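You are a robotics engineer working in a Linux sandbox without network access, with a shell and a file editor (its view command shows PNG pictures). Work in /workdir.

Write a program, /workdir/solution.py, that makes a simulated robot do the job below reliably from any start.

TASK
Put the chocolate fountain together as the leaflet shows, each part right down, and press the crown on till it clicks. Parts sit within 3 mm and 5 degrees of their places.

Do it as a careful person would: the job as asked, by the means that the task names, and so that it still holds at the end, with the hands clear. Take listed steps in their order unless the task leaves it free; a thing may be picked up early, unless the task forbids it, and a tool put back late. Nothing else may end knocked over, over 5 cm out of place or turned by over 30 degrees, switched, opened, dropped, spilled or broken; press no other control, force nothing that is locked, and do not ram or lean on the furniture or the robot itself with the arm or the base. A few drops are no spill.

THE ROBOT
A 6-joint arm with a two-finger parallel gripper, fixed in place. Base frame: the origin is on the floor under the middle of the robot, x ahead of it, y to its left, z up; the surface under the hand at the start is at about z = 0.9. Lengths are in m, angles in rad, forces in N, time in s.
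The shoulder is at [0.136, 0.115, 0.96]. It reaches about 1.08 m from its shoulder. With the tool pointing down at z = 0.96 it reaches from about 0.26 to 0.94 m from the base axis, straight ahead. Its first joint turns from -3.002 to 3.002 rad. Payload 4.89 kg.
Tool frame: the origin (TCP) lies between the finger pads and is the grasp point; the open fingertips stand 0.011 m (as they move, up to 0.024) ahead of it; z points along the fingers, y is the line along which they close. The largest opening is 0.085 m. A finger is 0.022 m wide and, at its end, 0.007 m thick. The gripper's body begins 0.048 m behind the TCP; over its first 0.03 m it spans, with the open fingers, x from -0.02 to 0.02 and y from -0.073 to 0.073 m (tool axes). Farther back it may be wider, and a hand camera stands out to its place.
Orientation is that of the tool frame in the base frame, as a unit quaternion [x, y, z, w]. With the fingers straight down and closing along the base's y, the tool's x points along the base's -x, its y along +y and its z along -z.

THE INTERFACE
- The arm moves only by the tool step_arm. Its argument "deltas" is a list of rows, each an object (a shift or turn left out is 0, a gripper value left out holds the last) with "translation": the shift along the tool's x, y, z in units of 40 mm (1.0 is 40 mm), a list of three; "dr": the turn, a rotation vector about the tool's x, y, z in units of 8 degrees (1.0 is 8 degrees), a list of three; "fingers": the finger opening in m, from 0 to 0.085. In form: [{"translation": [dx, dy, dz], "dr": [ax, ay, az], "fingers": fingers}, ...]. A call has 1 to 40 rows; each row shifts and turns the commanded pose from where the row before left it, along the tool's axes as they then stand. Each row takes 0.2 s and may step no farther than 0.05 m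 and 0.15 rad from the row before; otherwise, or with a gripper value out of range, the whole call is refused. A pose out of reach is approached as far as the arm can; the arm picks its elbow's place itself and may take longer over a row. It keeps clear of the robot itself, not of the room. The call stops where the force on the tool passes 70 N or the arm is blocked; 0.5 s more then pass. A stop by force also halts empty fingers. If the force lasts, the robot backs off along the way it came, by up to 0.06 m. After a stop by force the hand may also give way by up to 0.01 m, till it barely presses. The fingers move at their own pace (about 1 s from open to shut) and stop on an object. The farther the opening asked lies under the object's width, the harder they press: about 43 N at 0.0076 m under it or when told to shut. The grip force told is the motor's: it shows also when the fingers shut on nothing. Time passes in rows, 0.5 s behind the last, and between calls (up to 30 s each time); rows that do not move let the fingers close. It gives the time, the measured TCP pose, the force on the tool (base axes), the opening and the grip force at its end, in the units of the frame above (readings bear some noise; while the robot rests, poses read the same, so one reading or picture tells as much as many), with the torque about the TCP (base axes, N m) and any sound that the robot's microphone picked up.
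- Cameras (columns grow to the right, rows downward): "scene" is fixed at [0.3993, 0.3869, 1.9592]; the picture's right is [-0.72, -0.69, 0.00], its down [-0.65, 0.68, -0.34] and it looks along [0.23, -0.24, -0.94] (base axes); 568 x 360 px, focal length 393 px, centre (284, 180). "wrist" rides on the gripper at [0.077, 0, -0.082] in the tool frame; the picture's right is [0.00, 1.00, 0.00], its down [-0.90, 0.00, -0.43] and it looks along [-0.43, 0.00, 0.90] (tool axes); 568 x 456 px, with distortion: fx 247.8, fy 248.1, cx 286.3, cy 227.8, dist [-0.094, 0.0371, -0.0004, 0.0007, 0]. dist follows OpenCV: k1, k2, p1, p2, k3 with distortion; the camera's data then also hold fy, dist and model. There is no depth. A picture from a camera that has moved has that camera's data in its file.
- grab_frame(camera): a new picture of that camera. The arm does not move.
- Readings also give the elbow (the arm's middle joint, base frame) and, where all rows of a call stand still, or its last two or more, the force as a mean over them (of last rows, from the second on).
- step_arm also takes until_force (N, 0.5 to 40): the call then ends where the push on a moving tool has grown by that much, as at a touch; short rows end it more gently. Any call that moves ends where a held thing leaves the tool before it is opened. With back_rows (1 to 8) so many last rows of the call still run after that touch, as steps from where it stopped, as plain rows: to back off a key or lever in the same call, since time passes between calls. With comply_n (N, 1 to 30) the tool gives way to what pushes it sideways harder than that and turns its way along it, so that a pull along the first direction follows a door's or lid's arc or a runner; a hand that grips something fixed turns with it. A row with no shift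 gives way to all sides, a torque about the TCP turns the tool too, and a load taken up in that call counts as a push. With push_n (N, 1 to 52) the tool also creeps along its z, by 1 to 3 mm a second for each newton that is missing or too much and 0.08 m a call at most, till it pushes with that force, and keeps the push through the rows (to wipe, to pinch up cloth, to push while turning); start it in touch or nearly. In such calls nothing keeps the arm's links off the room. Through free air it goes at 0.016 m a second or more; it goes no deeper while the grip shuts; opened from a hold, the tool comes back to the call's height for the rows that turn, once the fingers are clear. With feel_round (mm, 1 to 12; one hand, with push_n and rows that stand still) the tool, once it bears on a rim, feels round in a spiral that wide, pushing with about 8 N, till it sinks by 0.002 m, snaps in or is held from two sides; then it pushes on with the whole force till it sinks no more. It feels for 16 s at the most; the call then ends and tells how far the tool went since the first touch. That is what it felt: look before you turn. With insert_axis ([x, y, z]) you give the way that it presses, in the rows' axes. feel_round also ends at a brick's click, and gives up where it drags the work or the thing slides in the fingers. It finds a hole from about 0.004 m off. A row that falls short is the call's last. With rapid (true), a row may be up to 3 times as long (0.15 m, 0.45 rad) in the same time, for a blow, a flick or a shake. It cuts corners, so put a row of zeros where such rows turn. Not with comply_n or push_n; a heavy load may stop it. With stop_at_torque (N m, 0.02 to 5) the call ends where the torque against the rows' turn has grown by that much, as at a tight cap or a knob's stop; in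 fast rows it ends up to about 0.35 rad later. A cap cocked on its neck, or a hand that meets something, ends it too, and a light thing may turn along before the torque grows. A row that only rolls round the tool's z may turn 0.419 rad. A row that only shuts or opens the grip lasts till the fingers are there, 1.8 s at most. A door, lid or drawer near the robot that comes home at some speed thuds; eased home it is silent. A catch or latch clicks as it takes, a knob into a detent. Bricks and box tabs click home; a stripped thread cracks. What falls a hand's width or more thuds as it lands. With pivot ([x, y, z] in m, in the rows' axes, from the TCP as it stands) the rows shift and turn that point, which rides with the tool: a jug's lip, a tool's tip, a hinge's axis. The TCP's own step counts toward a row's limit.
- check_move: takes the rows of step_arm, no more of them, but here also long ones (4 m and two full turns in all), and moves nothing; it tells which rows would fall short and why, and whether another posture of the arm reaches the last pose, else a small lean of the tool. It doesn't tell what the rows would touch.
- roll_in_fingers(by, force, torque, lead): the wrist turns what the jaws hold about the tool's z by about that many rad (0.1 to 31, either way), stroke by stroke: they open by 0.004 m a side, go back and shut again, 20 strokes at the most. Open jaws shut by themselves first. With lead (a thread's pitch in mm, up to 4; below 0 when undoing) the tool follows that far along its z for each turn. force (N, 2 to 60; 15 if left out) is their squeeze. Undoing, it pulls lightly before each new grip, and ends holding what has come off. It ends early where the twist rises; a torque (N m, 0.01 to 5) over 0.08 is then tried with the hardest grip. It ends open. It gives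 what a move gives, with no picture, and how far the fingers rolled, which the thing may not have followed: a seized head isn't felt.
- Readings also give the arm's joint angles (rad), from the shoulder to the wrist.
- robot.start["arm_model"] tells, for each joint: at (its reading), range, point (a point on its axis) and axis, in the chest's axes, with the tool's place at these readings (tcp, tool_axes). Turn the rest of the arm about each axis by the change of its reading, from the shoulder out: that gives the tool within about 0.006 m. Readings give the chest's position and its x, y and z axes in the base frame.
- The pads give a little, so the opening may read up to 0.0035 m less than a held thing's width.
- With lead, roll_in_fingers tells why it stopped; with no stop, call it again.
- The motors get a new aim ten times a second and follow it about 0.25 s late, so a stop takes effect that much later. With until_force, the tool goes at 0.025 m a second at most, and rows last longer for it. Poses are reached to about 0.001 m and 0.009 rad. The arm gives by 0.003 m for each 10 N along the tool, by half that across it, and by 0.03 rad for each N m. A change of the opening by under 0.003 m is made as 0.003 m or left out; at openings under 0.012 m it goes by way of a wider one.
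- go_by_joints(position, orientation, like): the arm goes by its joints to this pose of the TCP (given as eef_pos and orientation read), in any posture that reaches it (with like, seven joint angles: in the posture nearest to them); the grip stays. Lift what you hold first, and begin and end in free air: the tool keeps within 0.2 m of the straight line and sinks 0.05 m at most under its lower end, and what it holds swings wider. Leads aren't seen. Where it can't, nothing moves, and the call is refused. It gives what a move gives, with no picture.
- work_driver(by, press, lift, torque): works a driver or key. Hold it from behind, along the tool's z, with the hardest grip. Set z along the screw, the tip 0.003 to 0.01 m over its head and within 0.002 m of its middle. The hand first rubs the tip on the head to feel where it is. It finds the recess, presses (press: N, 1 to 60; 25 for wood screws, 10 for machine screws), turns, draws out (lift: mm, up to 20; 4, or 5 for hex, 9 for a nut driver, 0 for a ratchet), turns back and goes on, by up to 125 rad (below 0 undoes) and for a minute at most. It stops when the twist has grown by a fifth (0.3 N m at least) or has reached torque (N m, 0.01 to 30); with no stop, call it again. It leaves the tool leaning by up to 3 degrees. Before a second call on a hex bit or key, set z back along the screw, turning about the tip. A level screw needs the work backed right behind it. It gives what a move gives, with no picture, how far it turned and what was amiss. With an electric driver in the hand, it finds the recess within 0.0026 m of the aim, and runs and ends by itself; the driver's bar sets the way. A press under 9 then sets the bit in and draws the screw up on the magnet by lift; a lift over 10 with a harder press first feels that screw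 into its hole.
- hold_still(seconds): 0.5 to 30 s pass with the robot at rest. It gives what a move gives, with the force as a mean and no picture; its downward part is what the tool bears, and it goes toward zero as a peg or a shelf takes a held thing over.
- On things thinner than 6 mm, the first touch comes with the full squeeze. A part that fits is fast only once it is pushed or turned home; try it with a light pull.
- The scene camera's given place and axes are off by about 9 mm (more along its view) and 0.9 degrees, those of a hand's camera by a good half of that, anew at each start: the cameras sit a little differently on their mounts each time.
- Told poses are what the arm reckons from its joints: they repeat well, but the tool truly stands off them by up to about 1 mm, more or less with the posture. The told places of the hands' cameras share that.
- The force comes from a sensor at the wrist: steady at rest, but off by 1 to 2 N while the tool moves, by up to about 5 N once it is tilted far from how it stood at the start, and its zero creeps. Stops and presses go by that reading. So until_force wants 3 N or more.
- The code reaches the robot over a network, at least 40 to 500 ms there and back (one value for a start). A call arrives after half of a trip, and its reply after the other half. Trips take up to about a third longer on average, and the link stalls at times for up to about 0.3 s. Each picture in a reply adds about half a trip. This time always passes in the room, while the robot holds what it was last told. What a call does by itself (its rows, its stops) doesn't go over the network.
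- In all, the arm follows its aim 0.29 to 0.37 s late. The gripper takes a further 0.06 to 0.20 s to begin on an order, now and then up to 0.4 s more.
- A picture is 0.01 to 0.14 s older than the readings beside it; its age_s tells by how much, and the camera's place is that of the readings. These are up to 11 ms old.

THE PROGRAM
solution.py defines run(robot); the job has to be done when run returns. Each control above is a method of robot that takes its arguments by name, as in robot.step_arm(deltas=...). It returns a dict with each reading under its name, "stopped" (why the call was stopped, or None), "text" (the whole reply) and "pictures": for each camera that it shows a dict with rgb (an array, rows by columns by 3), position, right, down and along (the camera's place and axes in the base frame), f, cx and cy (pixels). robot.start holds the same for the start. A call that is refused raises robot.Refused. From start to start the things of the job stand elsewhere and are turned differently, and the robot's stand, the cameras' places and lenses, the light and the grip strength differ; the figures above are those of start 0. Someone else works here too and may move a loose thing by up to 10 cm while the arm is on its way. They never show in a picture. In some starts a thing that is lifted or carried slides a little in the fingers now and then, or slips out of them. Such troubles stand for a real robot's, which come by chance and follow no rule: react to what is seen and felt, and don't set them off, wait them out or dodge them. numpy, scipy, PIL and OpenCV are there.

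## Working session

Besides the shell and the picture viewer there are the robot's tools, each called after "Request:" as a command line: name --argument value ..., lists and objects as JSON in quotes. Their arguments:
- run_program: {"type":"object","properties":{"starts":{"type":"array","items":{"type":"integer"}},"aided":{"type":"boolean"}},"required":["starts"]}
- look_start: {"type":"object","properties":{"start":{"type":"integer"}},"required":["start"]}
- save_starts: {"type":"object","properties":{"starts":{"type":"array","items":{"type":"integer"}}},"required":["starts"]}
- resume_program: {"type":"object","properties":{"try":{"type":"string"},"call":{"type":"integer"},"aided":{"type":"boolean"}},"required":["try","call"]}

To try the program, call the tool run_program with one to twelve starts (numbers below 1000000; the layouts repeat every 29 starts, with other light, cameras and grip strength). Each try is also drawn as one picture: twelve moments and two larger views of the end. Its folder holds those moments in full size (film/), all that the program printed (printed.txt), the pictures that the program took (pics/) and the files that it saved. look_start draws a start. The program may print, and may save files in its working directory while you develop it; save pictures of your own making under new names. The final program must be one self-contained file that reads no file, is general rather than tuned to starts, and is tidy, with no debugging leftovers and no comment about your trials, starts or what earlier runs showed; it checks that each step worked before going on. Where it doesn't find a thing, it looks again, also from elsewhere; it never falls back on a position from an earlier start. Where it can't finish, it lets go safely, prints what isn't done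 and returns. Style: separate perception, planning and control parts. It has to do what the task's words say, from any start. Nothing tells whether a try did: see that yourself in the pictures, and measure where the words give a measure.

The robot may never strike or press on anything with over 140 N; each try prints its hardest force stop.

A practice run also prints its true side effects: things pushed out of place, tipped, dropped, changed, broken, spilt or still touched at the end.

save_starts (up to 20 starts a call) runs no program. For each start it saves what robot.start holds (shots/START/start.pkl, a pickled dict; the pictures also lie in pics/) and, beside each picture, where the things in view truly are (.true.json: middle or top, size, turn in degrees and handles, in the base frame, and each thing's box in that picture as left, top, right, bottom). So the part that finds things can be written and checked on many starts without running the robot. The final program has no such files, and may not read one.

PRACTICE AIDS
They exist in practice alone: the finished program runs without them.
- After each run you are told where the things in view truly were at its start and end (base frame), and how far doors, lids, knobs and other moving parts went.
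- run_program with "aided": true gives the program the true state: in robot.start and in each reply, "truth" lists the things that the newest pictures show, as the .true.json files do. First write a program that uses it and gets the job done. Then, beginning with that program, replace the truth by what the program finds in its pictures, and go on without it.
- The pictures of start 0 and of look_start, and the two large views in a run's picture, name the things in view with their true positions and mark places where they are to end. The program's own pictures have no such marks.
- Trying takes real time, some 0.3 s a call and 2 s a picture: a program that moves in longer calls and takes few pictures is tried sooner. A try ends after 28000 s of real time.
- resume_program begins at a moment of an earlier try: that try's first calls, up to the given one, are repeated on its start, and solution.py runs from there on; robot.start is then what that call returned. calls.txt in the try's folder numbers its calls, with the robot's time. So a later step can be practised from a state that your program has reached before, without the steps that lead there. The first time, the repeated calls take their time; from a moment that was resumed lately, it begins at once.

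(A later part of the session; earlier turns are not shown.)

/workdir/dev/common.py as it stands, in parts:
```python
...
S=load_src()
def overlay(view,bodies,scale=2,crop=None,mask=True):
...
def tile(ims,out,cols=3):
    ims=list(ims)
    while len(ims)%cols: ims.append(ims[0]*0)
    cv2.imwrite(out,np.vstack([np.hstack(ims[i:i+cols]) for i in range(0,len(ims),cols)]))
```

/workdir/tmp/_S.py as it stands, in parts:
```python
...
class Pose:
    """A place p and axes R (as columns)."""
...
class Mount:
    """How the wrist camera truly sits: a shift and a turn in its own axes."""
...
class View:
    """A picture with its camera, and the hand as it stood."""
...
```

```bash
cd /workdir; cat src/10_models.py
```

```text
"""Assemble the chocolate fountain as its leaflet shows.

Every part is a body of revolution.  Its outline is fitted to the edges in the wrist
camera's pictures, grips and paths are planned against a model of the arm, and each
part is lowered onto its place by sight and by feel.  Lengths are in m unless told.
"""
from dataclasses import dataclass, field, replace
from itertools import product

import cv2
import numpy as np
from scipy import ndimage
from scipy.spatial.transform import Rotation

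MM = 1e-3
DEG = np.pi / 180
UP = np.array([0.0, 0.0, 1.0])
COUNTER_Z = 0.9
MAT_Z = COUNTER_Z + 8 * MM


class Trouble(Exception):
    """A step did not go as planned."""


# ======================================================================== geometry

def norm(v):
    return np.linalg.norm(v, axis=-1)


def unit(v):
    return v / np.maximum(norm(v), 1e-12)[..., None]


def turn(rotvec):
    return Rotation.from_rotvec(rotvec).as_matrix()


def rotvec_of(matrix):
    return Rotation.from_matrix(matrix).as_rotvec()


def angle_between(a, b):
    return np.arctan2(norm(np.cross(a, b)), np.dot(a, b))


def shortest_turn(a, b):
    """The smallest rotation that takes direction a to direction b."""
    across = np.cross(a, b)
    if norm(across) < 1e-9:
        across = np.cross(a, np.eye(3)[np.argmin(np.abs(a))])
    return turn(unit(across) * angle_between(a, b))


def heading(azimuth):
    return np.array([np.cos(azimuth), np.sin(azimuth), 0.0])


def across(vector, axis):
    """The part of a vector that lies across an axis."""
    return vector - np.dot(vector, axis) * axis


@dataclass(frozen=True)
class Pose:
    """A place p and axes R (as columns)."""
    p: np.ndarray
    R: np.ndarray

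    def shifted(self, by):
        return Pose(self.p + by, self.R)


def tool_axes(azimuth, lean):
    """Fingers down with the camera facing `azimuth`, then leant that way by `lean`.

    A negative lean brings the camera over the grasp point, a positive one lowers it.
    """
    return turn(azimuth * UP) @ turn([0, -lean, 0]) @ np.diag([-1.0, 1.0, -1.0])


# ======================================================================== the parts

class Shape:
    """A body of revolution: a closed profile of (radius, height[, mark]) in mm.

    Corners and flanks show in a picture where they form an outline.  Marks: 'c' is a
    crease that shows from any side, 'x' a corner and 'f' a flank that is of no use.
    """

    def __init__(self, name, profile, rests=(0,)):
        self.name = name
        self.corners = np.array([p[:2] for p in profile], float) * MM
        self.marks = [p[2] if len(p) > 2 else "" for p in profile]
        self.runs = np.roll(self.corners, -1, axis=0) - self.corners
        self.normals = unit(self.runs)[:, ::-1] * [1, -1]
        self.radius, self.height = self.corners.max(axis=0)
        self.rests = [tilt * DEG for tilt in rests]
        solid = np.zeros((800, 440), np.uint8)
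        cv2.fillPoly(solid, [np.int32((self.corners / MM + [0, 110]) * 16)], 1, shift=3)
        self._distance = ((ndimage.distance_transform_edt(1 - solid)
                           - ndimage.distance_transform_edt(solid)) * 0.5 * MM)

    def distance(self, radius, height):
        """How far points lie from the surface; far points read too near."""
        row = np.clip(np.rint((height / MM + 110) * 2), 0, 799).astype(int)
        col = np.clip(np.rint(radius / MM * 2), 0, 439).astype(int)
        return self._distance[row, col]

    def depth_under_middle(self, tilt):
        """How far the lowest point lies under the middle, at a tilt."""
        radius, height = self.corners.T
        return np.max(radius * np.sin(tilt) - (height - self.height / 2) * np.cos(tilt))

    def hides(self, points, eye):
        """Which points (own axes) this shape hides from the eye."""
        length = norm(eye - points)[:, None]
        ray = (eye - points) / length
        rise = np.where(np.abs(self.runs[:, 1]) < 1e-6, 1e-6, self.runs[:, 1])
        slope = self.runs[:, 0] / rise
        above = points[:, 2:] - self.corners[:, 1]
        r0, r1 = self.corners[:, 0] + slope * above, slope * ray[:, 2:]
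        a = (ray[:, :2] ** 2).sum(1, keepdims=True) - r1 ** 2
        b = (ray[:, :2] * points[:, :2]).sum(1, keepdims=True) - r0 * r1
        c = (points[:, :2] ** 2).sum(1, keepdims=True) - r0 ** 2
        meets = b * b > a * c
        root = np.sqrt(np.maximum(b * b - a * c, 0))
        hidden = np.zeros(len(points), bool)
        for sign in (-1, 1):
            t = (-b + sign * root) / np.where(np.abs(a) < 1e-12, 1e-12, a)
            share = (above + t * ray[:, 2:]) / rise
            hidden |= (meets & (t > 0.8 * MM) & (t < length) & (share >= 0) & (share <= 1)).any(1)
        return hidden

    def edges(self, eye, spacing):
        """Points on the edges that the eye sees and their tangents, in own axes."""
        far, bearing = np.hypot(eye[0], eye[1]), np.arctan2(eye[1], eye[0])
        found = []
        for i, ((radius, height), mark) in enumerate(zip(self.corners, self.marks)):
            before, after = self.normals[i - 1], self.normals[i]
            if radius > 0 and "x" not in mark:
                t = np.linspace(0, 2 * np.pi, max(12, int(2 * np.pi * radius / spacing)), False)
                faces = [n[0] * (far * np.cos(t) - radius) + n[1] * (eye[2] - height) > 0
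                         for n in (before, after)]
                convex = before[0] * after[1] > before[1] * after[0]
                t = t[(faces[0] != faces[1]) & convex | faces[0] & faces[1] & ("c" in mark)]
                out = np.stack([np.cos(t + bearing), np.sin(t + bearing), 0 * t], 1)
                normal = unit(before + after)
                found.append((out * radius + height * UP, out[:, [1, 0, 2]] * [-1, 1, 0],
                              out * normal[0] + normal[1] * UP))
            run = self.runs[i]
            if norm(run) > 2.5 * MM and after[0] > 1e-3 and "f" not in mark:
                cosine = (radius * after[0] - after[1] * (eye[2] - height)) / (after[0] * far + 1e-12)
                if abs(cosine) < 1:
                    count = max(1, int(norm(run) / spacing))
                    along = self.corners[i] + (np.arange(count)[:, None] + 0.5) / count * run
                    for side in (-1, 1):
                        plane = np.array([heading(bearing + side * np.arccos(cosine)), UP])
                        found.append((along @ plane, np.tile(unit(run) @ plane, (count, 1)),
                                      np.tile(after @ plane, (count, 1))))
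        points, tangents, normals = (np.concatenate(x) for x in zip(*found))
        seen = ~self.hides(points + normals * 0.1 * MM, eye)
        return points[seen], tangents[seen]


def tier_shape(name, radius, height, bore):
    """A dome under a collar that is 12 mm long and 3 mm thick."""
    collar, dome = bore + 3, height - 11
    arc = [(collar + (radius - collar) * np.cos(t), dome * np.sin(t))
           for t in np.array([12, 30, 50, 70]) * DEG]
    return Shape(name, [(radius - 2, 0, "x"), (radius, 0, "c"), *arc, (collar, dome, "c"),
                        (collar, height - 1.2), (collar - 1.2, height, "x"),
                        (bore, height, "c"), (bore, dome - 1)], rests=(0, 10, 180))


BASE = Shape("base", [
    (0, 0), (67, 0), (70, 5), (69.3, 16), (65, 38), (58, 66), (54, 70, "c"), (16, 70, "c"),
    (16, 79.5), (13.7, 82), (3.3, 82, "x"), (3.3, 99.7), (2, 101), (0, 101)])
BASIN = Shape("basin", [
    (16.5, 0), (64.5, 0), (87, 32.6), (87, 35, "c"), (84, 35, "x"), (62, 3, "x"), (19.5, 3, "c"),
    (19.5, 16.6), (18.3, 18, "x"), (16.5, 18, "c")], rests=(0, 8))
AUGER = Shape("auger", [
    (0, 0), (8.5, 0), (8.5, 22), (4, 27, "xf"), (4, 28, "xf"), (9.7, 28, "x"), (9.7, 135, "x"),
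    (4, 135, "x"), (4, 152, "c"), (0, 152)], rests=(0, 90))
LOWER_TOWER = Shape("lower tower", [
    (20, 0), (23, 0), (23, 52.6, "x"), (26, 52.6), (26, 55, "c"), (23, 55, "x"), (23, 88.6),
    (21.8, 90, "x"), (20, 90, "c")], rests=(0, 90, 180))
UPPER_TOWER = Shape("upper tower", [
    (12.5, 0), (18.3, 0), (19.5, 1.2), (19.5, 14, "x"), (23, 14, "c"), (23, 22, "c"), (19, 22, "x"),
    (19, 60.8), (17.8, 62, "x"), (16, 62, "x"), (16, 96.8), (14.8, 98, "x"), (12.5, 98, "c")],
    rests=(0, 95, 180))
LARGE_TIER = tier_shape("large tier", 64, 35, 23.5)
MEDIUM_TIER = tier_shape("medium tier", 52, 32, 19.5)
SMALL_TIER = tier_shape("small tier", 40, 29, 16.5)
CROWN = Shape("crown", [
    (16.5, 0), (19.3, 0), (19.3, 11, "x"), (26, 22, "c"), (23, 22, "c"), (12.5, 13, "c"),
    (12.5, 10), (16.5, 10, "x")], rests=(0, 20, 180, 74))
SHAPES = (BASE, BASIN, LARGE_TIER, MEDIUM_TIER, SMALL_TIER, LOWER_TOWER, UPPER_TOWER, CROWN, AUGER)


@dataclass(frozen=True)
class Body:
    """A shape at a place: the middle of its foot and its axis.

    These are in the base frame, or in the tool's frame for a body that is held.
    """
    shape: Shape
    foot: np.ndarray
    axis: np.ndarray
    held: bool = False

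    def at(self, height):
        return self.foot + height * self.axis

    @property
    def middle(self):
        return self.at(self.shape.height / 2)

    @property
    def top(self):
        return self.at(self.shape.height)

    @property
    def tilt(self):
        return angle_between(self.axis, UP)

    def shifted(self, by):
        return replace(self, foot=self.foot + by)

    def in_room(self, tool):
        if not self.held:
            return self
        return Body(self.shape, tool.p + tool.R @ self.foot, tool.R @ self.axis)

    def in_hand(self, tool):
        return Body(self.shape, (self.foot - tool.p) @ tool.R, self.axis @ tool.R, held=True)

    def distance(self, points):
        offset = points - self.foot
        height = offset @ self.axis
        radius = np.sqrt(np.maximum((offset ** 2).sum(-1) - height ** 2, 0))
        return self.shape.distance(radius, height)


# ======================================================================== the hand

def fingertip(opening):
    """How far the fingertips stand ahead of the TCP; they advance as they close."""
    link = 57 * MM
    return 11 * MM + link * (np.sqrt(1 - (opening / 2 / link - 0.103) ** 2) - 0.767)


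def hand_prisms(opening):
    """Convex blocks that cover the gripper: (half width in x, outline in y and z), in mm."""
    y, z = opening / 2 / MM, fingertip(opening) / MM
    blocks = [(11, [(y, z), (y + 7.5, z), (y + 7.5, z - 38), (y, z - 38)]),
              (9, [(y + 7, z - 4), (y + 13, z - 6), (y + 17, z - 40), (y + 7, z - 40)]),
              (15, [(y + 3, z - 38), (y + 27, z - 35), (y + 34, z - 46), (y + 3, z - 50)]),
              (20, [(y + 1, z - 46), (y + 30, z - 46), (70, -66), (6, -80)]),
              (22, [(0, -48), (38, -48), (38, -80), (0, -80)]),
              (38, [(0, -68), (34, -68), (34, -85), (0, -85)])]
    return [np.array([(x, side * a, b) for x in (-half, half) for a, b in outline]) * MM
            for half, outline in blocks for side in (-1, 1)]
```

```bash
cd /workdir; cat src/20_perception.py
```

```text
# ======================================================================== perception

class Mount:
    """How the wrist camera truly sits: a shift and a turn in its own axes."""

    def __init__(self):
        self.error = np.zeros(6)
        self.spread = np.array([6 * MM] * 3 + [0.7 * DEG] * 3)


class View:
    """A picture with its camera, and the hand as it stood."""

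    def __init__(self, picture, mount, tool=None, opening=None):
        self.mount, self.tool = mount, tool
        self.told = Pose(np.array(picture["position"], float), Rotation.from_matrix(
            np.array([picture[k] for k in ("right", "down", "along")]).T).as_matrix())
        self.focal = np.array([picture["f"], picture.get("fy", picture["f"])])
        self.centre = np.array([picture["cx"], picture["cy"]])
        self.lens = picture.get("dist", np.zeros(5))
        self.image = cv2.GaussianBlur(np.float32(picture["rgb"]), (0, 0), 0.6)
        self.opening = opening
        self.update()
        gx, gy = (cv2.Sobel(self.image, cv2.CV_32F, *d, scale=1 / 8) for d in ((1, 0), (0, 1)))
        xx, yy, xy = ((a * b).mean(2) for a, b in ((gx, gx), (gy, gy), (gx, gy)))
        self.grain = np.sqrt(np.percentile(xx + yy, 25))
        self.sharp = np.dstack([xx - yy, 2 * xy]) / (xx + yy + 4 + 9 * self.grain ** 2)[..., None]
        self.broad = cv2.GaussianBlur(self.sharp, (0, 0), 1.2)

    def update(self):
        """Apply the mount's error, and blank out the gripper."""
        error = self.mount.error
        self.eye = self.told.p + self.told.R @ error[:3]
        self.axes = self.told.R @ turn(error[3:])
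        blocked = np.zeros(self.image.shape[:2], np.uint8)
        if self.tool is not None:
            for prism in hand_prisms(self.opening):
                corners = np.clip(self.project(self.tool.p + prism @ self.tool.R.T), -4000, 4000)
                cv2.fillConvexPoly(blocked, cv2.convexHull(np.int32(np.rint(corners))), 1)
        blocked[[0, -1]] = blocked[:, [0, -1]] = 1
        self.free = cv2.dilate(blocked, np.ones((7, 7), np.uint8)) == 0

    def project(self, points):
        local = (points - self.eye) @ self.axes
        depth = np.maximum(local[..., 2], 5 * MM)
        x, y = local[..., 0] / depth, local[..., 1] / depth
        k1, k2, p1, p2 = self.lens[:4]
        r2 = np.minimum(x * x + y * y, 3)
        gain = 1 + k1 * r2 + k2 * r2 * r2
        return np.stack([x * gain + 2 * p1 * x * y + p2 * (r2 + 2 * x * x),
                         y * gain + p1 * (r2 + 2 * y * y) + 2 * p2 * x * y], -1) * self.focal + self.centre

    def pixels(self, uv):
        """Row and column indices, kept inside the picture."""
        rows, cols = self.free.shape
        return (np.clip(np.rint(uv[..., 1]), 0, rows - 1).astype(int),
                np.clip(np.rint(uv[..., 0]), 0, cols - 1).astype(int))

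    @staticmethod
    def sample(image, uv):
        uv = np.float32(uv)
        return cv2.remap(image, uv[..., 0], uv[..., 1], cv2.INTER_CUBIC, borderMode=cv2.BORDER_REPLICATE)


@dataclass
class Outline:
    """A body's edge points in a view."""
    points: np.ndarray      # base frame
    uv: np.ndarray          # in the picture
    normal: np.ndarray      # across the edge, in the picture
    gain: np.ndarray        # pixels along the normal for a shift of the point


def outline(view, body, others=(), spacing=3.0, cropped=True):
    """The edge points of a body that a view shows, about `spacing` pixels apart."""
    body = body.in_room(view.tool)
    axes = shortest_turn(UP, body.axis)
    step = spacing * norm(view.eye - body.middle) / view.focal[0]
    points, tangents = body.shape.edges((view.eye - body.foot) @ axes, step)
    points, tangents = body.foot + points @ axes.T, tangents @ axes.T
    uv = view.project(points)
    slope = np.stack([view.project(points + 1e-5 * e) - uv for e in np.eye(3)], -1) / 1e-5
    along = np.einsum("nij,nj->ni", slope, tangents)
    normal = unit(along)[:, ::-1] * [1, -1]
    keep = norm(along) * step > 0.25 * spacing
    if cropped:
        keep &= view.free[view.pixels(uv)]
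    for other in others:
        other = other.in_room(view.tool)
        if other.shape is not body.shape and keep.any() and _may_hide(other, body, view.eye):
            axes = shortest_turn(UP, other.axis)
            keep &= ~other.shape.hides((points - other.foot) @ axes, (view.eye - other.foot) @ axes)
    return Outline(points[keep], uv[keep], normal[keep], np.einsum("ni,nij->nj", normal, slope)[keep])


def _may_hide(other, body, eye):
    sizes = [np.arcsin(min(1.0, np.hypot(b.shape.radius, b.shape.height / 2) / norm(b.middle - eye)))
             for b in (other, body)]
    return angle_between(other.middle - eye, body.middle - eye) < sum(sizes)


def find_edges(view, edge, reach):
    """How far along its normal each point's edge lies, and how much that counts."""
    steps = np.arange(-reach - 1, reach + 1.01, 0.5)
    line = edge.uv[:, None] + steps[:, None] * edge.normal[:, None]
    tangent = edge.normal[:, None, ::-1] * [1, -1]
    profile = sum(view.sample(view.image, line + k * tangent) for k in (-1, 0, 1)) / 3
    strength = norm(profile[:, 2:] - profile[:, :-2]) / np.sqrt(3)
    left, here, right = strength[:, :-2], strength[:, 1:-1], strength[:, 2:]
    merit = np.where((here >= right) & (here > left),
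                     np.sqrt(here) * np.exp(-(steps[2:-2] / reach) ** 2), 0)
    index = np.arange(len(merit)), merit.argmax(1)
    left, here, right = left[index], here[index], right[index]
    offset = steps[2:-2][index[1]] + 0.25 * (left - right) / np.minimum(left - 2 * here + right, -1e-6)
    weight = np.clip((here - 1 - 2 * view.grain) / 15, 0, 1) * (merit[index] > 0)
    return np.where(weight > 0, offset, 0), weight


def _doubled(normal):
    """A direction with its angle doubled, so that its sign does not count."""
    return np.stack([normal[:, 0] ** 2 - normal[:, 1] ** 2, 2 * normal[:, 0] * normal[:, 1]], 1)


def support(body, views, others=()):
    """How well the pictures bear out a body's edges: about 0 for not at all, up to 1."""
    total, count = 0.0, 0
    for view in views:
        edge = outline(view, body, others)
        if len(edge.uv):
            total += (view.sample(view.sharp, edge.uv[None])[0] * _doubled(edge.normal)).sum()
            count += len(edge.uv)
    return total / max(count, 25)


@dataclass
class Guess:
    """A body with how far its point at height `pivot`, and its axis, may be off."""
    body: Body
    shift: object = 5 * MM
    tilt: object = 5 * DEG
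    pivot: float = 0.0


def fit(guesses, views, others=(), reaches=(4, 3, 2, 2, 1.5), calibrate=False):
    """Move the bodies, and the camera's mount if asked, till their edges lie on the pictures'."""
    bodies = [guess.body for guess in guesses]
    mount, size = views[0].mount, 5 * len(bodies) + 6
    for reach in reaches:
        normal_matrix, pull = np.zeros((size, size)), np.zeros(size)

        def add(columns, jacobian, wanted, weight):
            normal_matrix[np.ix_(columns, columns)] += jacobian.T @ (jacobian * weight[:, None])
            pull[columns] += jacobian.T @ (weight * wanted)

        mount_columns = np.arange(size - 6, size)
        add(mount_columns, np.eye(6), -mount.error * calibrate,
            1 / (mount.spread * (1 if calibrate else 1e-5)) ** 2)
        sideways = [shortest_turn(UP, body.axis)[:, :2] for body in bodies]
        for i, (guess, body) in enumerate(zip(guesses, bodies)):
            own = 5 * i + np.arange(5)
            add(own[:3], np.eye(3), guess.body.at(guess.pivot) - body.at(guess.pivot),
                np.ones(3) / np.square(guess.shift))
            add(own[3:], sideways[i], guess.body.axis - body.axis, np.ones(3) / np.square(guess.tilt))
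            for view in views:
                edge = outline(view, body, [*bodies, *others])
                if not len(edge.uv):
                    continue
                offset, weight = find_edges(view, edge, reach)
                frame = view.tool.R if body.held else np.eye(3)
                moment = np.cross(edge.points - body.in_room(view.tool).at(guess.pivot), edge.gain)
                jacobian = np.hstack([
                    edge.gain @ frame, moment @ frame @ np.cross(body.axis, sideways[i].T).T,
                    -edge.gain @ view.told.R, -np.cross(edge.points - view.eye, edge.gain) @ view.axes])
                add(np.r_[own, mount_columns], jacobian, offset,
                    weight / (1 + (4 * offset / reach) ** 2) / (0.5 * reach) ** 2)
        step = np.linalg.solve(normal_matrix, pull)
        for i, (guess, body) in enumerate(zip(guesses, bodies)):
            axis = unit(body.axis + sideways[i] @ step[5 * i + 3:5 * i + 5])
            foot = body.at(guess.pivot) + step[5 * i:5 * i + 3] - guess.pivot * axis
            bodies[i] = replace(body, foot=foot, axis=axis)
        if calibrate:
            mount.error = mount.error + step[-6:]
            for view in views:
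                view.update()
    return bodies


# ------------------------------------------------------------------------ finding things

@dataclass(frozen=True)
class Mat:
    """The draining mat; its x points away from the robot, across its short side."""
    centre: np.ndarray
    axes: np.ndarray
    half: np.ndarray

    def local(self, points):
        return (points[..., :2] - self.centre) @ self.axes

    def point(self, x, y, z=MAT_Z):
        return np.append(self.centre + self.axes @ [x, y], z)

    def inset(self, points):
        """How far inside the edge points lie."""
        return (self.half - np.abs(self.local(points))).min(-1)


def _plan_grid(z, pitch):
    """Points all over the counter within the arm's reach."""
    x, y = np.meshgrid(np.arange(0.25, 1.15, pitch), np.arange(-0.9, 1.0, pitch), indexing="ij")
    return np.dstack([x, y, np.full_like(x, z)])


def _colour_map(views, grid, test):
    """The share of the views in which each grid point passes a test of its colour."""
    votes, seen = np.zeros(grid.shape[:2]), np.zeros(grid.shape[:2])
    for view in views:
        index = view.pixels(view.project(grid))
        free = view.free[index] & ((grid - view.eye) @ view.axes[:, 2] > 0)
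        votes += free & test(*np.moveaxis(view.image[index] + 1, -1, 0))
        seen += free
    return votes / np.maximum(seen, 1)


def _is_blue(red, green, blue):
    return (blue > 1.13 * red) & (green > 1.04 * red) & (blue > 0.95 * green) & (blue > 45)


def _is_red(red, green, blue):
    return (red > 1.9 * green) & (blue > 0.62 * green) & (red > 60)


def find_mat(views, pitch=4 * MM):
    grid = _plan_grid(MAT_Z, pitch)
    blue = ndimage.binary_opening(_colour_map(views, grid, _is_blue) > 0.3, np.ones((3, 3)))
    labels, count = ndimage.label(blue)
    if not count:
        return None
    patch = labels == 1 + np.argmax(np.bincount(labels.ravel())[1:])
    if patch.sum() * pitch ** 2 < 0.05:
        return None
    points = grid[patch][:, :2]
    corners = cv2.boxPoints(cv2.minAreaRect(np.float32(points)))
    short = unit(min(corners[1] - corners[0], corners[2] - corners[1], key=norm))
    short = short * np.sign(short @ corners.mean(0))
    axes = np.array([short, [-short[1], short[0]]], float).T
    low, high = np.percentile(points @ axes, [0.3, 99.7], axis=0)
    return Mat(axes @ (low + high) / 2, axes, (high - low + pitch) / 2)


def find_red_patch(views, mat):
    """Roughly where the red base stands, or None."""
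    grid = _plan_grid(MAT_Z + 0.06, 5 * MM)
    red = _colour_map(views, grid, _is_red) * (mat.inset(grid) > -0.2) * (mat.local(grid)[..., 0] < mat.half[0])
    red = ndimage.gaussian_filter(red, 7)
    best = np.unravel_index(np.argmax(red), red.shape)
    return grid[best][:2] if red[best] > 0.3 else None


def busy_spots(views, mat, known, pitch=4 * MM):
    """Places on and round the mat with edges near them that no known body explains."""
    spots = _plan_grid(MAT_Z + 0.015, pitch).reshape(-1, 3)
    spots = spots[(mat.inset(spots) > -0.3) & (mat.local(spots)[:, 0] < mat.half[0] + 0.04)]
    for body in known:
        if body.tilt < 45 * DEG:
            spots = spots[norm(spots[:, :2] - body.middle[:2]) > body.shape.radius]
        else:
            spots = spots[body.distance(spots) > 8 * MM]
    busy, seen = np.zeros(len(spots)), np.zeros(len(spots))
    for view in views:
        index = view.pixels(view.project(spots))
        busy += view.free[index] * cv2.GaussianBlur(norm(view.sharp), (0, 0), 8)[index]
        seen += view.free[index]
    return spots[busy > 0.25 * np.maximum(seen, 1)][:, :2]


def _scan(shape, axis, spots, views, mat, keep):
    """The best few places for a shape that rests with its axis one way."""
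    tilt = angle_between(axis, UP)
    floor = np.interp(mat.inset(spots), [-0.01, 0.01], [COUNTER_Z, MAT_Z])
    feet = np.c_[spots, floor + shape.depth_under_middle(tilt)] - axis * shape.height / 2
    _, tiles = np.unique(np.floor(spots / 0.07) @ [1, 1000], return_inverse=True)
    total, count = np.zeros(len(spots)), np.zeros(len(spots))
    for tile in range(tiles.max() + 1):
        members = np.flatnonzero(tiles == tile)
        sample = Body(shape, feet[members].mean(0), axis)
        for view in views:
            if not view.free[view.pixels(view.project(feet[members] + axis * shape.height / 2))].any():
                continue
            edge = outline(view, sample, spacing=4 + shape.radius / 0.015, cropped=False)
            index = view.pixels(view.project(edge.points + (feet[members] - sample.foot)[:, None]))
            free = view.free[index]
            total[members] += ((view.broad[index] * _doubled(edge.normal)).sum(-1) * free).sum(1)
            count[members] += free.sum(1)
    score, best = total / (count + 15), []
    for _ in range(keep):
        i = np.argmax(score)
        best.append((score[i], Body(shape, feet[i], axis)))
        score[norm(spots - spots[i]) < 0.02] = -1
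    return best


def detect(shape, views, mat, known, spots):
    """Search the spots for a shape in each way that it can rest; gives (support, body)."""
    best = (0.0, None)
    for tilt in shape.rests if len(spots) else ():
        ways = int(np.ceil(np.sin(tilt) * 24 - 1e-6)) or 1
        axes = [np.sin(tilt) * heading(2 * np.pi * k / ways) + np.cos(tilt) * UP for k in range(ways)]
        hits = [hit for axis in axes for hit in _scan(shape, axis, spots, views, mat, 4 if ways == 1 else 2)]
        for _, body in sorted(hits, key=lambda hit: -hit[0])[:4 if ways == 1 else 8]:
            body, = fit([Guess(body, 6 * MM, 8 * DEG, shape.height / 2)], views, known, (4, 3, 3, 2, 2, 1.5))
            if abs(body.middle[2] - shape.depth_under_middle(body.tilt) - MAT_Z + 4 * MM) < 12 * MM:
                best = max(best, (support(body, views, known), body), key=lambda hit: hit[0])
        if best[0] > SURE:
            break
    return best


SURE, PLAUSIBLE = 0.6, 0.42
```

```bash
cd /workdir; cat src/30_planning.py
```

```text
# ======================================================================== planning

CAMERA = np.array([0.077, 0.0, -0.082])
CLEAR_SIGHT = unit(np.array([-0.16, 0.0, 1.0]))     # the middle of what the fingers leave in view


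class Kinematics:
    """The arm, elbow up; joint angles come as rows of six."""

    def __init__(self, start):
        model = start["arm_model"]
        points, axes = np.array(model["point"]), np.array(model["axis"])
        self.shoulder = points[0] + start["chest position"]
        self.upper_arm, self.forearm = (
            norm(across(points[j] - points[i], unit(axes[1]))) for i, j in ((1, 3), (3, 4)))
        self.side = (points[5] - points[0]) @ unit(axes[1])
        self.wrist = abs((points[6] - points[5]) @ unit(axes[5]))
        self.hand = (np.array(model["tcp"]) - points[5]) @ unit(axes[6])
        self.low, self.high = np.array(model["range"])[[0, 1, 3, 4, 5, 6]].T
        self.low[[2, 4]], self.high[4] = (0.2, 0.25), np.pi - 0.25

    @staticmethod
    def _plane(swing):
        zero = np.zeros_like(swing)
        return (np.stack([np.cos(swing), np.sin(swing), zero], -1),
                np.stack([-np.sin(swing), np.cos(swing), zero], -1))

    def solve(self, p, R):
        """Joint angles for tool poses; NaN where out of reach."""
        x, z = R[..., 0], R[..., 2]
        centre = p - self.hand * z - self.shoulder
        with np.errstate(invalid="ignore"):
            swing = np.arctan2(centre[..., 1], centre[..., 0]) - np.arcsin(self.side / norm(centre[..., :2]))
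            out, left = self._plane(swing)
            link = unit(np.cross(z, left))
            first = centre - self.wrist * link
            u, v = (first * out).sum(-1), first[..., 2]
            a, b = self.upper_arm, self.forearm
            elbow = np.arccos((u * u + v * v - a * a - b * b) / (2 * a * b))
            lift = np.arctan2(u, v) - np.arctan2(b * np.sin(elbow), a + b * np.cos(elbow))
            pitch = np.arctan2(-link[..., 2], (link * out).sum(-1))
            roll = np.arctan2((np.cross(-link, x) * z).sum(-1), -(link * x).sum(-1))
            bend = np.arccos((z * left).sum(-1))
        return np.stack([swing, lift, elbow, lift + elbow - pitch, bend, roll], -1)

    def slack(self, joints):
        """How far the nearest joint is from its end; negative where out of reach."""
        return np.nan_to_num(np.minimum(joints - self.low, self.high - joints).min(-1), nan=-1)

    def place(self, joints):
        """The tool's place and axes, and the elbow and wrist joints' places."""
        swing, lift, elbow, wrist, bend, roll = (joints[..., i, None] for i in range(6))
        out, left = self._plane(swing[..., 0])
        at_elbow = self.shoulder + self.upper_arm * (np.sin(lift) * out + np.cos(lift) * UP)
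        first = at_elbow + self.forearm * (np.sin(lift + elbow) * out + np.cos(lift + elbow) * UP)
        pitch = lift + elbow - wrist
        link = np.cos(pitch) * out - np.sin(pitch) * UP
        second = first + self.side * left
        centre = second + self.wrist * link
        z = np.cos(bend) * left + np.sin(bend) * np.cross(left, link)
        x = -np.cos(roll) * link - np.sin(roll) * np.cross(z, link)
        R = np.stack([x, np.cross(z, x), z], -1)
        return centre + self.hand * z, R, (at_elbow, first, second, centre)


def hand_balls(opening):
    """Balls (x, y, z, radius in the tool frame) that cover the pads, and the rest of the hand."""
    y, z = opening / 2 / MM, fingertip(opening) / MM
    pads = [(x, y + 3.5, z - back, 3.5) for x in (-8.5, 0, 8.5) for back in (2.5, 10, 18, 26, 34)]
    pads += [(x, y + 9, z - back, 5.5) for x in (-4, 4) for back in (11, 21, 31)]
    links = [(x, y + side, z - back, 9) for x in (-6, 6) for side, back in ((11, 42), (22, 43))]
    links += [(x, y + 10 + (5 - y) * k, z - 54 - (26 + z - 54 + 30) * k, 9)
              for x in (-11, 11) for k in (0, 0.33, 0.67)]
    links += [(0, y + 24 + (34 - y) * k, z - 45 - (z + 20) * k, 15) for k in (0.35, 0.7, 1)]
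    links += [(x, side, -58, 10) for x in (-11, 11) for side in (8, 26)] + [(0, 30, -80, 24)]
    body = [(0, 0, -100, 41), (0, 0, -135, 44), (0, 0, -170, 44), (0, 0, -205, 44),
            (80, 0, -97, 27), (58, 0, -118, 20)]

    def mirrored(balls):
        return balls + [(a, -b, c, r) for a, b, c, r in balls]
    return np.array(mirrored(pads)) * MM, np.array(mirrored(links) + body) * MM


def body_balls(body, radius=5 * MM):
    """Balls that line the outside of a body."""
    shape, axes = body.shape, shortest_turn(UP, body.axis)
    hull = cv2.convexHull(np.float32(np.r_[shape.corners, shape.corners * [-1, 1]]))[:, 0]
    rings = [a + (b - a) * k for a, b in zip(hull, np.roll(hull, -1, 0)) if min(a[0], b[0]) > 0
             for k in np.linspace(0, 1, 2 + int(norm(b - a) / 0.02))]
    rings = np.unique(np.round(np.array(rings) / (2 * MM)), axis=0) * 2 * MM
    points = np.array([max(r - radius, 0) * heading(t) + np.clip(h, radius, shape.height - radius) * UP
                       for r, h in rings for t in np.linspace(0, 2 * np.pi, 5 + int(r / (5 * MM)), False)])
    return np.c_[body.foot + points @ axes.T, np.full(len(points), radius)]


@dataclass
class Room:
    """What the hand has to keep clear of."""
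    kinematics: Kinematics
    mat: Mat = None
    bodies: dict = field(default_factory=dict)
    unsure: bool = True     # a part may stand anywhere

    def _fixed_distance(self, points):
        """To the counter, and to the space behind and beside the mat where other things stand."""
        z = points[..., 2]
        if self.mat is None:
            return z - (COUNTER_Z + 0.2)
        x, y = np.moveaxis(self.mat.local(points), -1, 0)
        (deep, wide), side = self.mat.half, np.abs(y)
        blocks = [(np.maximum(np.abs(x) - deep, side - wide), MAT_Z),
                  (deep + 0.012 + 0.2 * (z - COUNTER_Z) - x, COUNTER_Z + 0.3),
                  (np.maximum(wide + 0.1 - side, -deep - 0.1 - x), COUNTER_Z + 0.12),
                  (np.maximum(wide + 0.25 - side, -deep - 0.1 - x), COUNTER_Z + 0.45)]
        if self.unsure:
            blocks.append((-deep - 0.25 - x, MAT_Z + AUGER.height))
        distance = z - COUNTER_Z
        for beside, top in blocks:
            outside = np.hypot(np.maximum(beside, 0), np.maximum(z - top, 0))
            distance = np.minimum(distance, outside + np.minimum(np.maximum(beside, z - top), 0))
        return distance

    def gap(self, points, radii, without=(), fixed=True):
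        """The smallest gap between balls (..., n, 3) and the room."""
        distance = self._fixed_distance(points) if fixed else np.full(points.shape[:-1], 1.0)
        for shape, body in self.bodies.items():
            if shape not in without:
                distance = np.minimum(distance, body.distance(points))
        return (distance - radii).min(-1)

    def arm_gap(self, joints):
        """The gap between the arm's links and the room, or the hand."""
        p, R, (elbow, first, second, centre) = self.kinematics.place(joints)
        forearm = np.stack([elbow + (first - elbow) * k for k in np.linspace(0, 1, 9)], -2)
        wrist = np.stack([(first + second) / 2, second, second + 0.25 * (second - centre),
                          (second + centre) / 2, centre, centre - 0.02 * R[..., 2]], -2)
        gap = np.minimum(self.gap(forearm, np.linspace(0.06, 0.048, 9)), self.gap(wrist, 0.048))
        hand = carried(np.array([[0.08, 0, -0.1], [0, 0.06, -0.06], [0, -0.06, -0.06], [0, 0, 0]]), p, R)
        return np.minimum(gap, norm(hand[..., None, :] - forearm[..., None, :, :]).min((-1, -2)) - 0.09)


def carried(points, p, R):
    """Points of the tool frame in the base frame, for each of many tool poses."""
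    return p[..., None, :] + points[:, :3] @ np.swapaxes(R, -1, -2)


@dataclass(frozen=True)
class Step:
    """One picture of the leaflet, with how its part is gripped."""
    shape: Shape
    onto: Shape
    seat: float         # height of its foot over the foot of the part that it sits on
    sleeve: float       # length of the close fit
    width: float        # where it is gripped
    low: float          # height of the fingers' lowest corner on it
    lean: float         # the lean of the hand that suits it best


def _step(shape, onto, seat, sleeve, width, low, lean):
    return Step(shape, onto, seat * MM, sleeve * MM, width * MM, low * MM, lean * DEG)


BASE_GRIP = _step(BASE, None, 0, 0, 32, 71.5, 0)
LEAFLET = (
    _step(BASIN, BASE, 70, 12, 39, 4.5, -40),
    _step(AUGER, BASE, 82, 19, 8, 138, 15),
    _step(LOWER_TOWER, BASIN, 3, 15, 46, 63, -50),
    _step(LARGE_TIER, LOWER_TOWER, 32, 35, 53, 25, -50),
    _step(UPPER_TOWER, LOWER_TOWER, 76, 14, 32, 70, -40),
    _step(MEDIUM_TIER, UPPER_TOWER, 2, 40, 45, 22, -50),
    _step(SMALL_TIER, UPPER_TOWER, 45, 36, 39, 19, -45),
    _step(CROWN, UPPER_TOWER, 88, 10, 52, 11, -35),
)
AZIMUTHS = np.arange(24) * 15 * DEG
FINGER_ROOM = 16 * MM       # how much wider than a part the fingers open


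def grip_for(step, lean, back=0.0):
    """The part in the tool's frame, gripped with the hand leant against its axis."""
    sign = 1 if lean >= 0 else -1
    R = tool_axes(0, lean)
    ahead = np.interp(abs(lean) / DEG, [0, 20, 35, 50, 90], [-11, -6, -1, 2.5, 12]) * MM - back
    corner = np.array([sign * ahead, 0, step.low])
    tool = Pose(corner - R @ [sign * 11 * MM, 0, fingertip(step.width)], R)
    return Body(step.shape, np.zeros(3), UP).in_hand(tool)


def tool_poses(held, goal, azimuths=AZIMUTHS):
    """Tool poses that bring a held body to a goal, all round the goal's axis."""
    R = turn(azimuths[:, None] * goal.axis) @ shortest_turn(held.axis, goal.axis)
    return goal.foot - R @ held.foot, R


def nearest_tool_pose(tool, held, goal):
    """The tool pose that brings a held body to a goal with the least turn."""
    R = shortest_turn(tool.R @ held.axis, goal.axis) @ tool.R
    return Pose(goal.foot - R @ held.foot, R)


def stroke_cost(room, p, R, shifts, opening, touched):
    """How poor straight strokes from tool poses are; infinite where they cannot be made.

    The pads may come close to the shapes in `touched`, and to what those rest on.
    """
    p = p[:, None] + np.asarray(shifts)
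    R = np.broadcast_to(R[:, None], p.shape + (3,))
    joints = room.kinematics.solve(p, R)
    slack = room.kinematics.slack(joints).min(1)
    cost = np.full(len(p), np.inf)
    ok = (slack > 0.06) & (np.ptp(np.nan_to_num(joints[..., 5]), axis=1) < 1.5)
    if ok.any():
        p, R, (pads, rest) = p[ok], R[ok], hand_balls(opening)
        pad_gap = room.gap(carried(pads, p, R), pads[:, 3], without=touched).min(1)
        hand_gap = room.gap(carried(rest, p, R), rest[:, 3]).min(1)
        arm_gap = room.arm_gap(joints[ok]).min(1)
        cost[ok] = np.where(
            (pad_gap > 1.5 * MM) & (hand_gap > 3 * MM) & (arm_gap > 12 * MM),
            sum(4 * np.maximum(1 - have / want, 0) ** 2 for have, want in (
                (pad_gap, 10 * MM), (hand_gap, 18 * MM), (arm_gap, 50 * MM), (slack[ok], 0.4))),
            np.inf)
    return cost, joints[:, 0]


def lift_direction(body):
    return body.axis if body.tilt < 45 * DEG else UP


def hover_height(step, body):
    """How far over its grip the open hand is clear of a part."""
    if body.tilt < 45 * DEG:
        return max(step.shape.height - step.low, 0) + 25 * MM
    return step.shape.radius + 45 * MM


def entry_height(room, goal, stack):
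    """How far over its place a part has to be to pass over the stack."""
    return max((room.bodies[shape].top - goal.foot) @ goal.axis for shape in stack) + 12 * MM


def plan_placing(room, step, held, goal, rise, joints):
    """The best tool pose for setting a held part on a goal from `rise` above: (cost, pose, joints)."""
    p, R = tool_poses(held, goal)
    shifts = np.linspace(0, rise + 15 * MM, 2 + int(rise / 0.025))[:, None] * goal.axis
    around = replace(room, bodies={s: b for s, b in room.bodies.items() if s is not step.shape})
    cost, ends = stroke_cost(around, p, R, shifts, step.width + FINGER_ROOM, ())
    cost = cost + 0.1 * np.nan_to_num(np.abs(ends - joints).sum(-1))
    best = np.argmin(cost)
    return cost[best], Pose(p[best], R[best]), ends[best]


def plan_grip(room, step, goal, rise, joints, shunned=()):
    """The grip that suits both where a part is and where it is to go: (held body, tool pose)."""
    body = room.bodies[step.shape]
    shifts = np.linspace(0, hover_height(step, body), 4)[:, None] * lift_direction(body)
    backs = (0,) if body.tilt < 45 * DEG else (0, 4 * MM, 8 * MM)
    best = (np.inf, None, None)
    for lean, back in product(sorted(np.arange(-75, 76, 5) * DEG, key=lambda a: abs(a - step.lean)), backs):
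        misfit = ((lean - step.lean) / (20 * DEG)) ** 2
        misfit = min(misfit, 3 + 0.3 * np.sqrt(misfit)) + back / (6 * MM)
        if misfit > best[0]:
            continue
        held = grip_for(step, lean, back)
        p, R = tool_poses(held, body)
        cost, starts = stroke_cost(room, p, R, shifts, step.width + FINGER_ROOM, (step.shape,))
        cost = cost + misfit + 0.05 * np.nan_to_num(np.abs(starts - joints).sum(-1))
        for pose in shunned:
            cost[(R * pose.R).sum((1, 2)) > 1 + 2 * np.cos(25 * DEG)] += 5
        for i in np.argsort(cost)[:3]:
            if cost[i] < best[0]:
                total = cost[i] + plan_placing(room, step, held, goal, rise, starts[i])[0]
                if total < best[0]:
                    best = (total, held, Pose(p[i], R[i]))
    if best[1] is None:
        raise Trouble(f"there is no room to grip the {step.shape.name}")
    return best[1:]


def moving_balls(opening, held):
    balls = list(hand_balls(opening))
    return np.concatenate(balls + ([] if held is None else [body_balls(held)]))


def plan_lift(room, tool, opening, held, height):
    """A shift that raises a held part out from among its neighbours."""
    balls = moving_balls(opening, held)
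    ways = [UP] + [UP + slant * heading(a) for slant in (0.2, 0.5) for a in AZIMUTHS[::2]]
    p = tool.p + np.array(ways)[:, None] * np.linspace(0.2, 1, 6)[:, None] * height
    R = np.broadcast_to(tool.R, p.shape + (3,))
    gap = room.gap(carried(balls, p, R), balls[:, 3], without=(held.shape,), fixed=False).min(1)
    merit = np.minimum(gap, 15 * MM) - 5 * MM * norm(np.array(ways)[:, :2])
    merit -= room.kinematics.slack(room.kinematics.solve(p, R)).min(1) < 0.02
    return ways[np.argmax(merit)] * height


def plan_route(room, start, goal, opening, held=None):
    """Joint angles to pass through, in straight lines, from one tool pose to another."""
    kinematics, balls = room.kinematics, moving_balls(opening, held)
    without = () if held is None else (held.shape,)

    def gaps(joints):
        p, R, _ = kinematics.place(joints)
        return np.minimum(room.gap(carried(balls, p, R), balls[:, 3], without), room.arm_gap(joints) - 5 * MM), p

    def detours(pose):
        inward = -unit(pose.p * [1, 1, 0])
        shifts = [rise * UP + back * inward for back in (0, 0.08, 0.2, 0.35) for rise in (0, 0.05, 0.11, 0.18, 0.27)]
        joints = kinematics.solve(pose.p + np.array(shifts), np.tile(pose.R, (len(shifts), 1, 1)))
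        return joints[(kinematics.slack(joints) > 0.02) | (np.arange(len(shifts)) == 0)]

    leaving, arriving = detours(start), detours(goal)
    ends = np.array([leaving[0], arriving[0]])
    if np.isnan(ends).any():
        raise Trouble("a pose is out of reach")
    end_gaps, end_places = gaps(ends)
    shortfalls = {}

    def shortfall(a, b):
        """By how much a leg comes closer to things than it should; its ends may lie close."""
        key = a.tobytes() + b.tobytes()
        if key not in shortfalls:
            gap, p = gaps(np.linspace(a, b, 2 + int(travel(a, b) / 0.015)))
            near_ends = end_gaps - 2 * MM + 0.15 * norm(p[:, None] - end_places)
            shortfalls[key] = max(0.0, np.max(np.minimum(near_ends.min(1), 30 * MM) - gap))
        return shortfalls[key]

    def travel(a, b):
        return np.abs(b - a) @ [0.8, 0.7, 0.4, 0.25, 0.25, 0.1]

    routes = [(ends[0], a, b, ends[1]) for a, b in product(leaving, arriving)]
    routes.sort(key=lambda route: sum(map(travel, route, route[1:])))
    best = (np.inf, None)
    for route in routes:
        worst = max(shortfall(*route[:2]), shortfall(*route[2:]))
        if worst < best[0]:
            best = min(best, (max(worst, shortfall(*route[1:3])), route), key=lambda item: item[0])
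        if best[0] == 0:
            break
    if best[0] > 12 * MM:
        raise Trouble("there is no clear way for the arm")
    return best[1]


def plan_sight(room, target, distance, azimuth, lean, opening):
    """A clear tool pose that looks at a point from about the way asked, or None."""
    options = np.array(list(product((1, 1.2, 1.45), np.arange(-4, 5) * 15 * DEG, np.arange(-3, 4) * 10 * DEG)))
    R = np.array([tool_axes(azimuth + a, lean + b) for _, a, b in options])
    p = target - R @ CAMERA - options[:, :1] * distance * (R @ CLEAR_SIGHT)
    cost, _ = stroke_cost(room, p, R, [np.zeros(3)], opening, ())
    cost = 3 * cost + np.abs(options - [1, 0, 0]) @ [2.5, 1, 2]
    best = np.argmin(cost)
    return Pose(p[best], R[best]) if np.isfinite(cost[best]) else None
```

```bash
cd /workdir; cat src/40_control.py src/50_task.py; ls src
```

```text
# ======================================================================== control

class Stopped(Trouble):
    """A move ended before its goal."""


class Arm:
    """The robot's controls, in poses of the base frame."""

    def __init__(self, robot, room):
        self.robot, self.room = robot, room
        self.mount = Mount()
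        self.held = None
        self.sounds = []
        self._read(robot.start)
        self.aim = self.tool

    def _read(self, reply):
        self.tool = Pose(np.array(reply["eef_pos"], float), Rotation.from_quat(reply["orientation"]).as_matrix())
        self.force = np.array(reply.get("mean force", reply["contact_force"]), float)
        self.opening = reply["opening"]
        self.sounds += [line for line in reply["text"].splitlines() if line.startswith(("sound", "heard"))]

    @property
    def joints(self):
        return self.room.kinematics.solve(self.aim.p, self.aim.R)

    def follow(self, poses, **options):
        """Step through poses, one a row; gives why the arm stopped early, or None."""
        for first in range(0, len(poses), 40):
            rows = []
            for pose in poses[first:first + 40]:
                rows.append({"translation": ((pose.p - self.aim.p) @ self.aim.R / 0.04).tolist(),
                             "dr": (rotvec_of(self.aim.R.T @ pose.R) / (8 * DEG)).tolist()})
                self.aim = pose
            reply = self.robot.step_arm(deltas=rows, **options)
            self._read(reply)
            if reply["stopped"]:
                self.aim = self.tool
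                return reply["stopped"]
        return None

    def line(self, goal, stride=0.02, **options):
        """Move straight to a pose; gives why the arm stopped early, or None."""
        start = self.aim
        twist = rotvec_of(goal.R @ start.R.T)
        count = int(max(norm(goal.p - start.p) / stride, norm(twist) / 0.1)) + 1
        return self.follow([Pose(start.p + k * (goal.p - start.p), turn(k * twist) @ start.R)
                            for k in np.arange(1, count + 1) / count], **options)

    def move(self, goal, stride=0.02, **options):
        """Move straight to a pose that nothing should be in the way of."""
        why = self.line(goal, stride, **options)
        if why:
            raise Stopped(why)

    def travel(self, goal):
        """Go to a pose by a way that keeps clear of the room."""
        route = plan_route(self.room, self.aim, goal, self.opening, self.held)
        joints = np.concatenate([np.linspace(a, b, 200) for a, b in zip(route, route[1:])])
        p, R, _ = self.room.kinematics.place(joints)
        twist = Rotation.from_matrix(R[1:] @ R[:-1].transpose(0, 2, 1)).magnitude()
        rows = np.r_[0, np.cumsum(np.maximum(norm(np.diff(p, axis=0)) / 0.03, twist / 0.1))]
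        marks = np.linspace(0, rows[-1], int(rows[-1]) + 2)[1:-1]
        why = self.follow([Pose(p[i], R[i]) for i in np.searchsorted(rows, marks)] + [goal])
        if why:
            raise Stopped(why)
        self.settle(goal)

    def settle(self, goal, within=1.2 * MM):
        """Take out what is left between the pose reached and a goal in free air."""
        if norm(self.tool.p - goal.p) > within or norm(rotvec_of(goal.R @ self.tool.R.T)) > 0.6 * DEG:
            self.aim = self.tool
            self.move(goal)

    def fingers(self, opening):
        self._read(self.robot.step_arm(deltas=[{"fingers": float(np.clip(opening, 0, 0.085))}]))

    def rest(self, seconds=0.5):
        """Stand still; gives the mean force."""
        self._read(self.robot.hold_still(seconds=seconds))
        return self.force

    def look(self):
        picture = self.robot.grab_frame(camera="wrist")["pictures"]["wrist"]
        return View(picture, self.mount, self.tool, self.opening)

    def look_from_above(self):
        return View(self.robot.grab_frame(camera="scene")["pictures"]["scene"], Mount())


# ======================================================================== the job

class Job:
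    def __init__(self, robot):
        self.room = Room(Kinematics(robot.start))
        self.arm = Arm(robot, self.room)
        self.stack = [BASE]

    def look_at(self, target, distance, azimuth, lean):
        pose = plan_sight(self.room, target, distance, azimuth, lean * DEG, self.arm.opening)
        if pose is None:
            return []
        self.arm.travel(pose)
        return [self.arm.look()]

    def first_survey(self):
        room = self.room
        room.mat = find_mat([self.arm.look_from_above()])
        room.mat = replace(room.mat, centre=room.mat.point(room.mat.half[0] - 0.16, 0)[:2], half=np.array([0.16, 0.39]))
        views = []
        for y in (-0.25, 0, 0.25):
            views += self.look_at(room.mat.point(-0.06, y), 0.44, 0, 10)
        room.mat = find_mat(views)
        print(room.mat)
        base = np.append(find_red_patch(views, room.mat), MAT_Z + 0.05)
        views += self.look_at(room.mat.point(-0.08, 0.22), 0.36, 80 * DEG, 22)
        views += self.look_at(base, 0.24, 150 * DEG, -45)
        views += self.look_at(base, 0.27, 0, 40)
        views += self.look_at(room.mat.point(-0.08, -0.22), 0.36, -80 * DEG, 22)
        views += self.look_at(base, 0.24, -120 * DEG, -35)


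def run(robot):
    Job(robot).first_survey()
10_models.py
20_perception.py
30_planning.py
40_control.py
50_task.py
```

```bash
cd /workdir; ls runs/007_start8 runs/007_start21; cat runs/007_start8/printed.txt; cat dev/t2.py; cat > dev/logs.py <<'E'
from common import *
from scipy.spatial.transform import Rotation
NAMES={'fountain base':S.BASE,'fountain basin':S.BASIN,'auger':S.AUGER,'lower tower':S.LOWER_TOWER,'upper tower':S.UPPER_TOWER,'large tier':S.LARGE_TIER,'medium tier':S.MEDIUM_TIER,'small tier':S.SMALL_TIER,'fountain crown':S.CROWN}
def load(run):
    start,log=pickle.load(open(f'/workdir/runs/{run}/log.pkl','rb'))
    mount=S.Mount();views=[];scene=[];last=start
    for i,(n,kw,o) in enumerate(log):
        if n=='grab_frame':
            if kw['camera']=='wrist':
                v=S.View(o['pictures']['wrist'],mount,S.Pose(np.array(last['eef_pos']),Rotation.from_quat(last['orientation']).as_matrix()),last['opening']);v.call=i+1;v.truth=o.get('truth');views.append(v)
            else: scene.append(S.View(o['pictures']['scene'],S.Mount()))
        elif 'eef_pos' in o: last=o
    return start,log,views,scene
E
cd dev; cat > t3.py <<'E'
from logs import *
start,log,views,scene=load(sys.argv[1])
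print([ (n,list(o.keys())) for n,k,o in log[:3]])
for t in start['truth']: print(t)
tile([overlay(v,[],1) for v in views],'/workdir/tmp/a.png',3)
E
python3 t3.py 007_start8
```

```text
runs/007_start21:
calls.txt
film
film.png
log.pkl
pics
printed.txt
solution.py

runs/007_start8:
calls.txt
film
film.png
log.pkl
pics
printed.txt
solution.py
Mat(centre=array([0.72, 0.22]), axes=array([[ 1., -0.],
       [ 0.,  1.]]), half=array([0.17, 0.39]))
cpu 1
from common import *
import time
from scipy.spatial.transform import Rotation as Rot
class Fake:
    def __init__(s,st): s.start=st
st=pickle.load(open('/workdir/shots/0/start.pkl','rb'));K=S.Kinematics(st);print(vars(K))
R=Rot.from_quat([-0.511, 0.741, -0.244, -0.36]).as_matrix();q=K.solve(np.array([0.6022, 0.2002, 1.1603]),R);print(q,[0.365, 0.606, 0.796, 0.7, 2.19, -0.609]);p,R2,_=K.place(q);print(p,np.abs(R2-R).max())
[('grab_frame', ['stopped', 'text', 'taken', 'truth', 'pictures']), ('step_arm', ['stopped', 'text', 'clock', 'eef_pos', 'orientation', 'contact_force', 'ft_torque', 'opening', 'gripper_force', 'joint angles', 'elbow', "joints allow a turn about the tool's z of", 'chest position', 'chest axes', 'truth', 'pictures']), ('grab_frame', ['stopped', 'text', 'taken', 'truth', 'pictures'])]
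{'name': 'fountain base', 'centre': [0.758, 0.276, 0.958], 'size': [0.14, 0.14, 0.101], 'yaw': -99.0, 'tilt': 0, 'foot_top_z': [0.908, 1.009]}
{'name': 'fountain basin', 'centre': [0.744, 0.605, 0.925], 'size': [0.174, 0.174, 0.035], 'yaw': -173.0, 'tilt': 0, 'foot_top_z': [0.908, 0.943]}
{'name': 'auger', 'centre': [0.785, 0.07, 0.984], 'size': [0.02, 0.02, 0.152], 'yaw': -90.0, 'tilt': 0, 'foot_top_z': [0.908, 1.06]}
{'name': 'lower tower', 'centre': [0.49, 0.084, 0.925], 'size': [0.052, 0.052, 0.09], 'yaw': -98.0, 'tilt': 87, 'foot_top_z': [0.89, 0.959]}
{'name': 'upper tower', 'centre': [0.83, 0.436, 0.957], 'size': [0.046, 0.046, 0.098], 'yaw': -3.0, 'tilt': 0, 'foot_top_z': [0.908, 1.006]}
{'name': 'large tier', 'centre': [0.785, -0.065, 0.925], 'size': [0.128, 0.128, 0.035], 'yaw': -90.0, 'tilt': 0, 'foot_top_z': [0.908, 0.943]}
{'name': 'medium tier', 'centre': [0.611, -0.049, 0.924], 'size': [0.104, 0.104, 0.032], 'yaw': 47.0, 'tilt': 0, 'foot_top_z': [0.908, 0.94]}
{'name': 'small tier', 'centre': [0.572, 0.335, 0.922], 'size': [0.08, 0.08, 0.029], 'yaw': -121.0, 'tilt': 0, 'foot_top_z': [0.908, 0.937]}
{'name': 'fountain crown', 'centre': [0.606, 0.618, 0.917], 'size': [0.052, 0.052, 0.022], 'yaw': 9.0, 'tilt': 20, 'foot_top_z': [0.896, 0.937]}
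```

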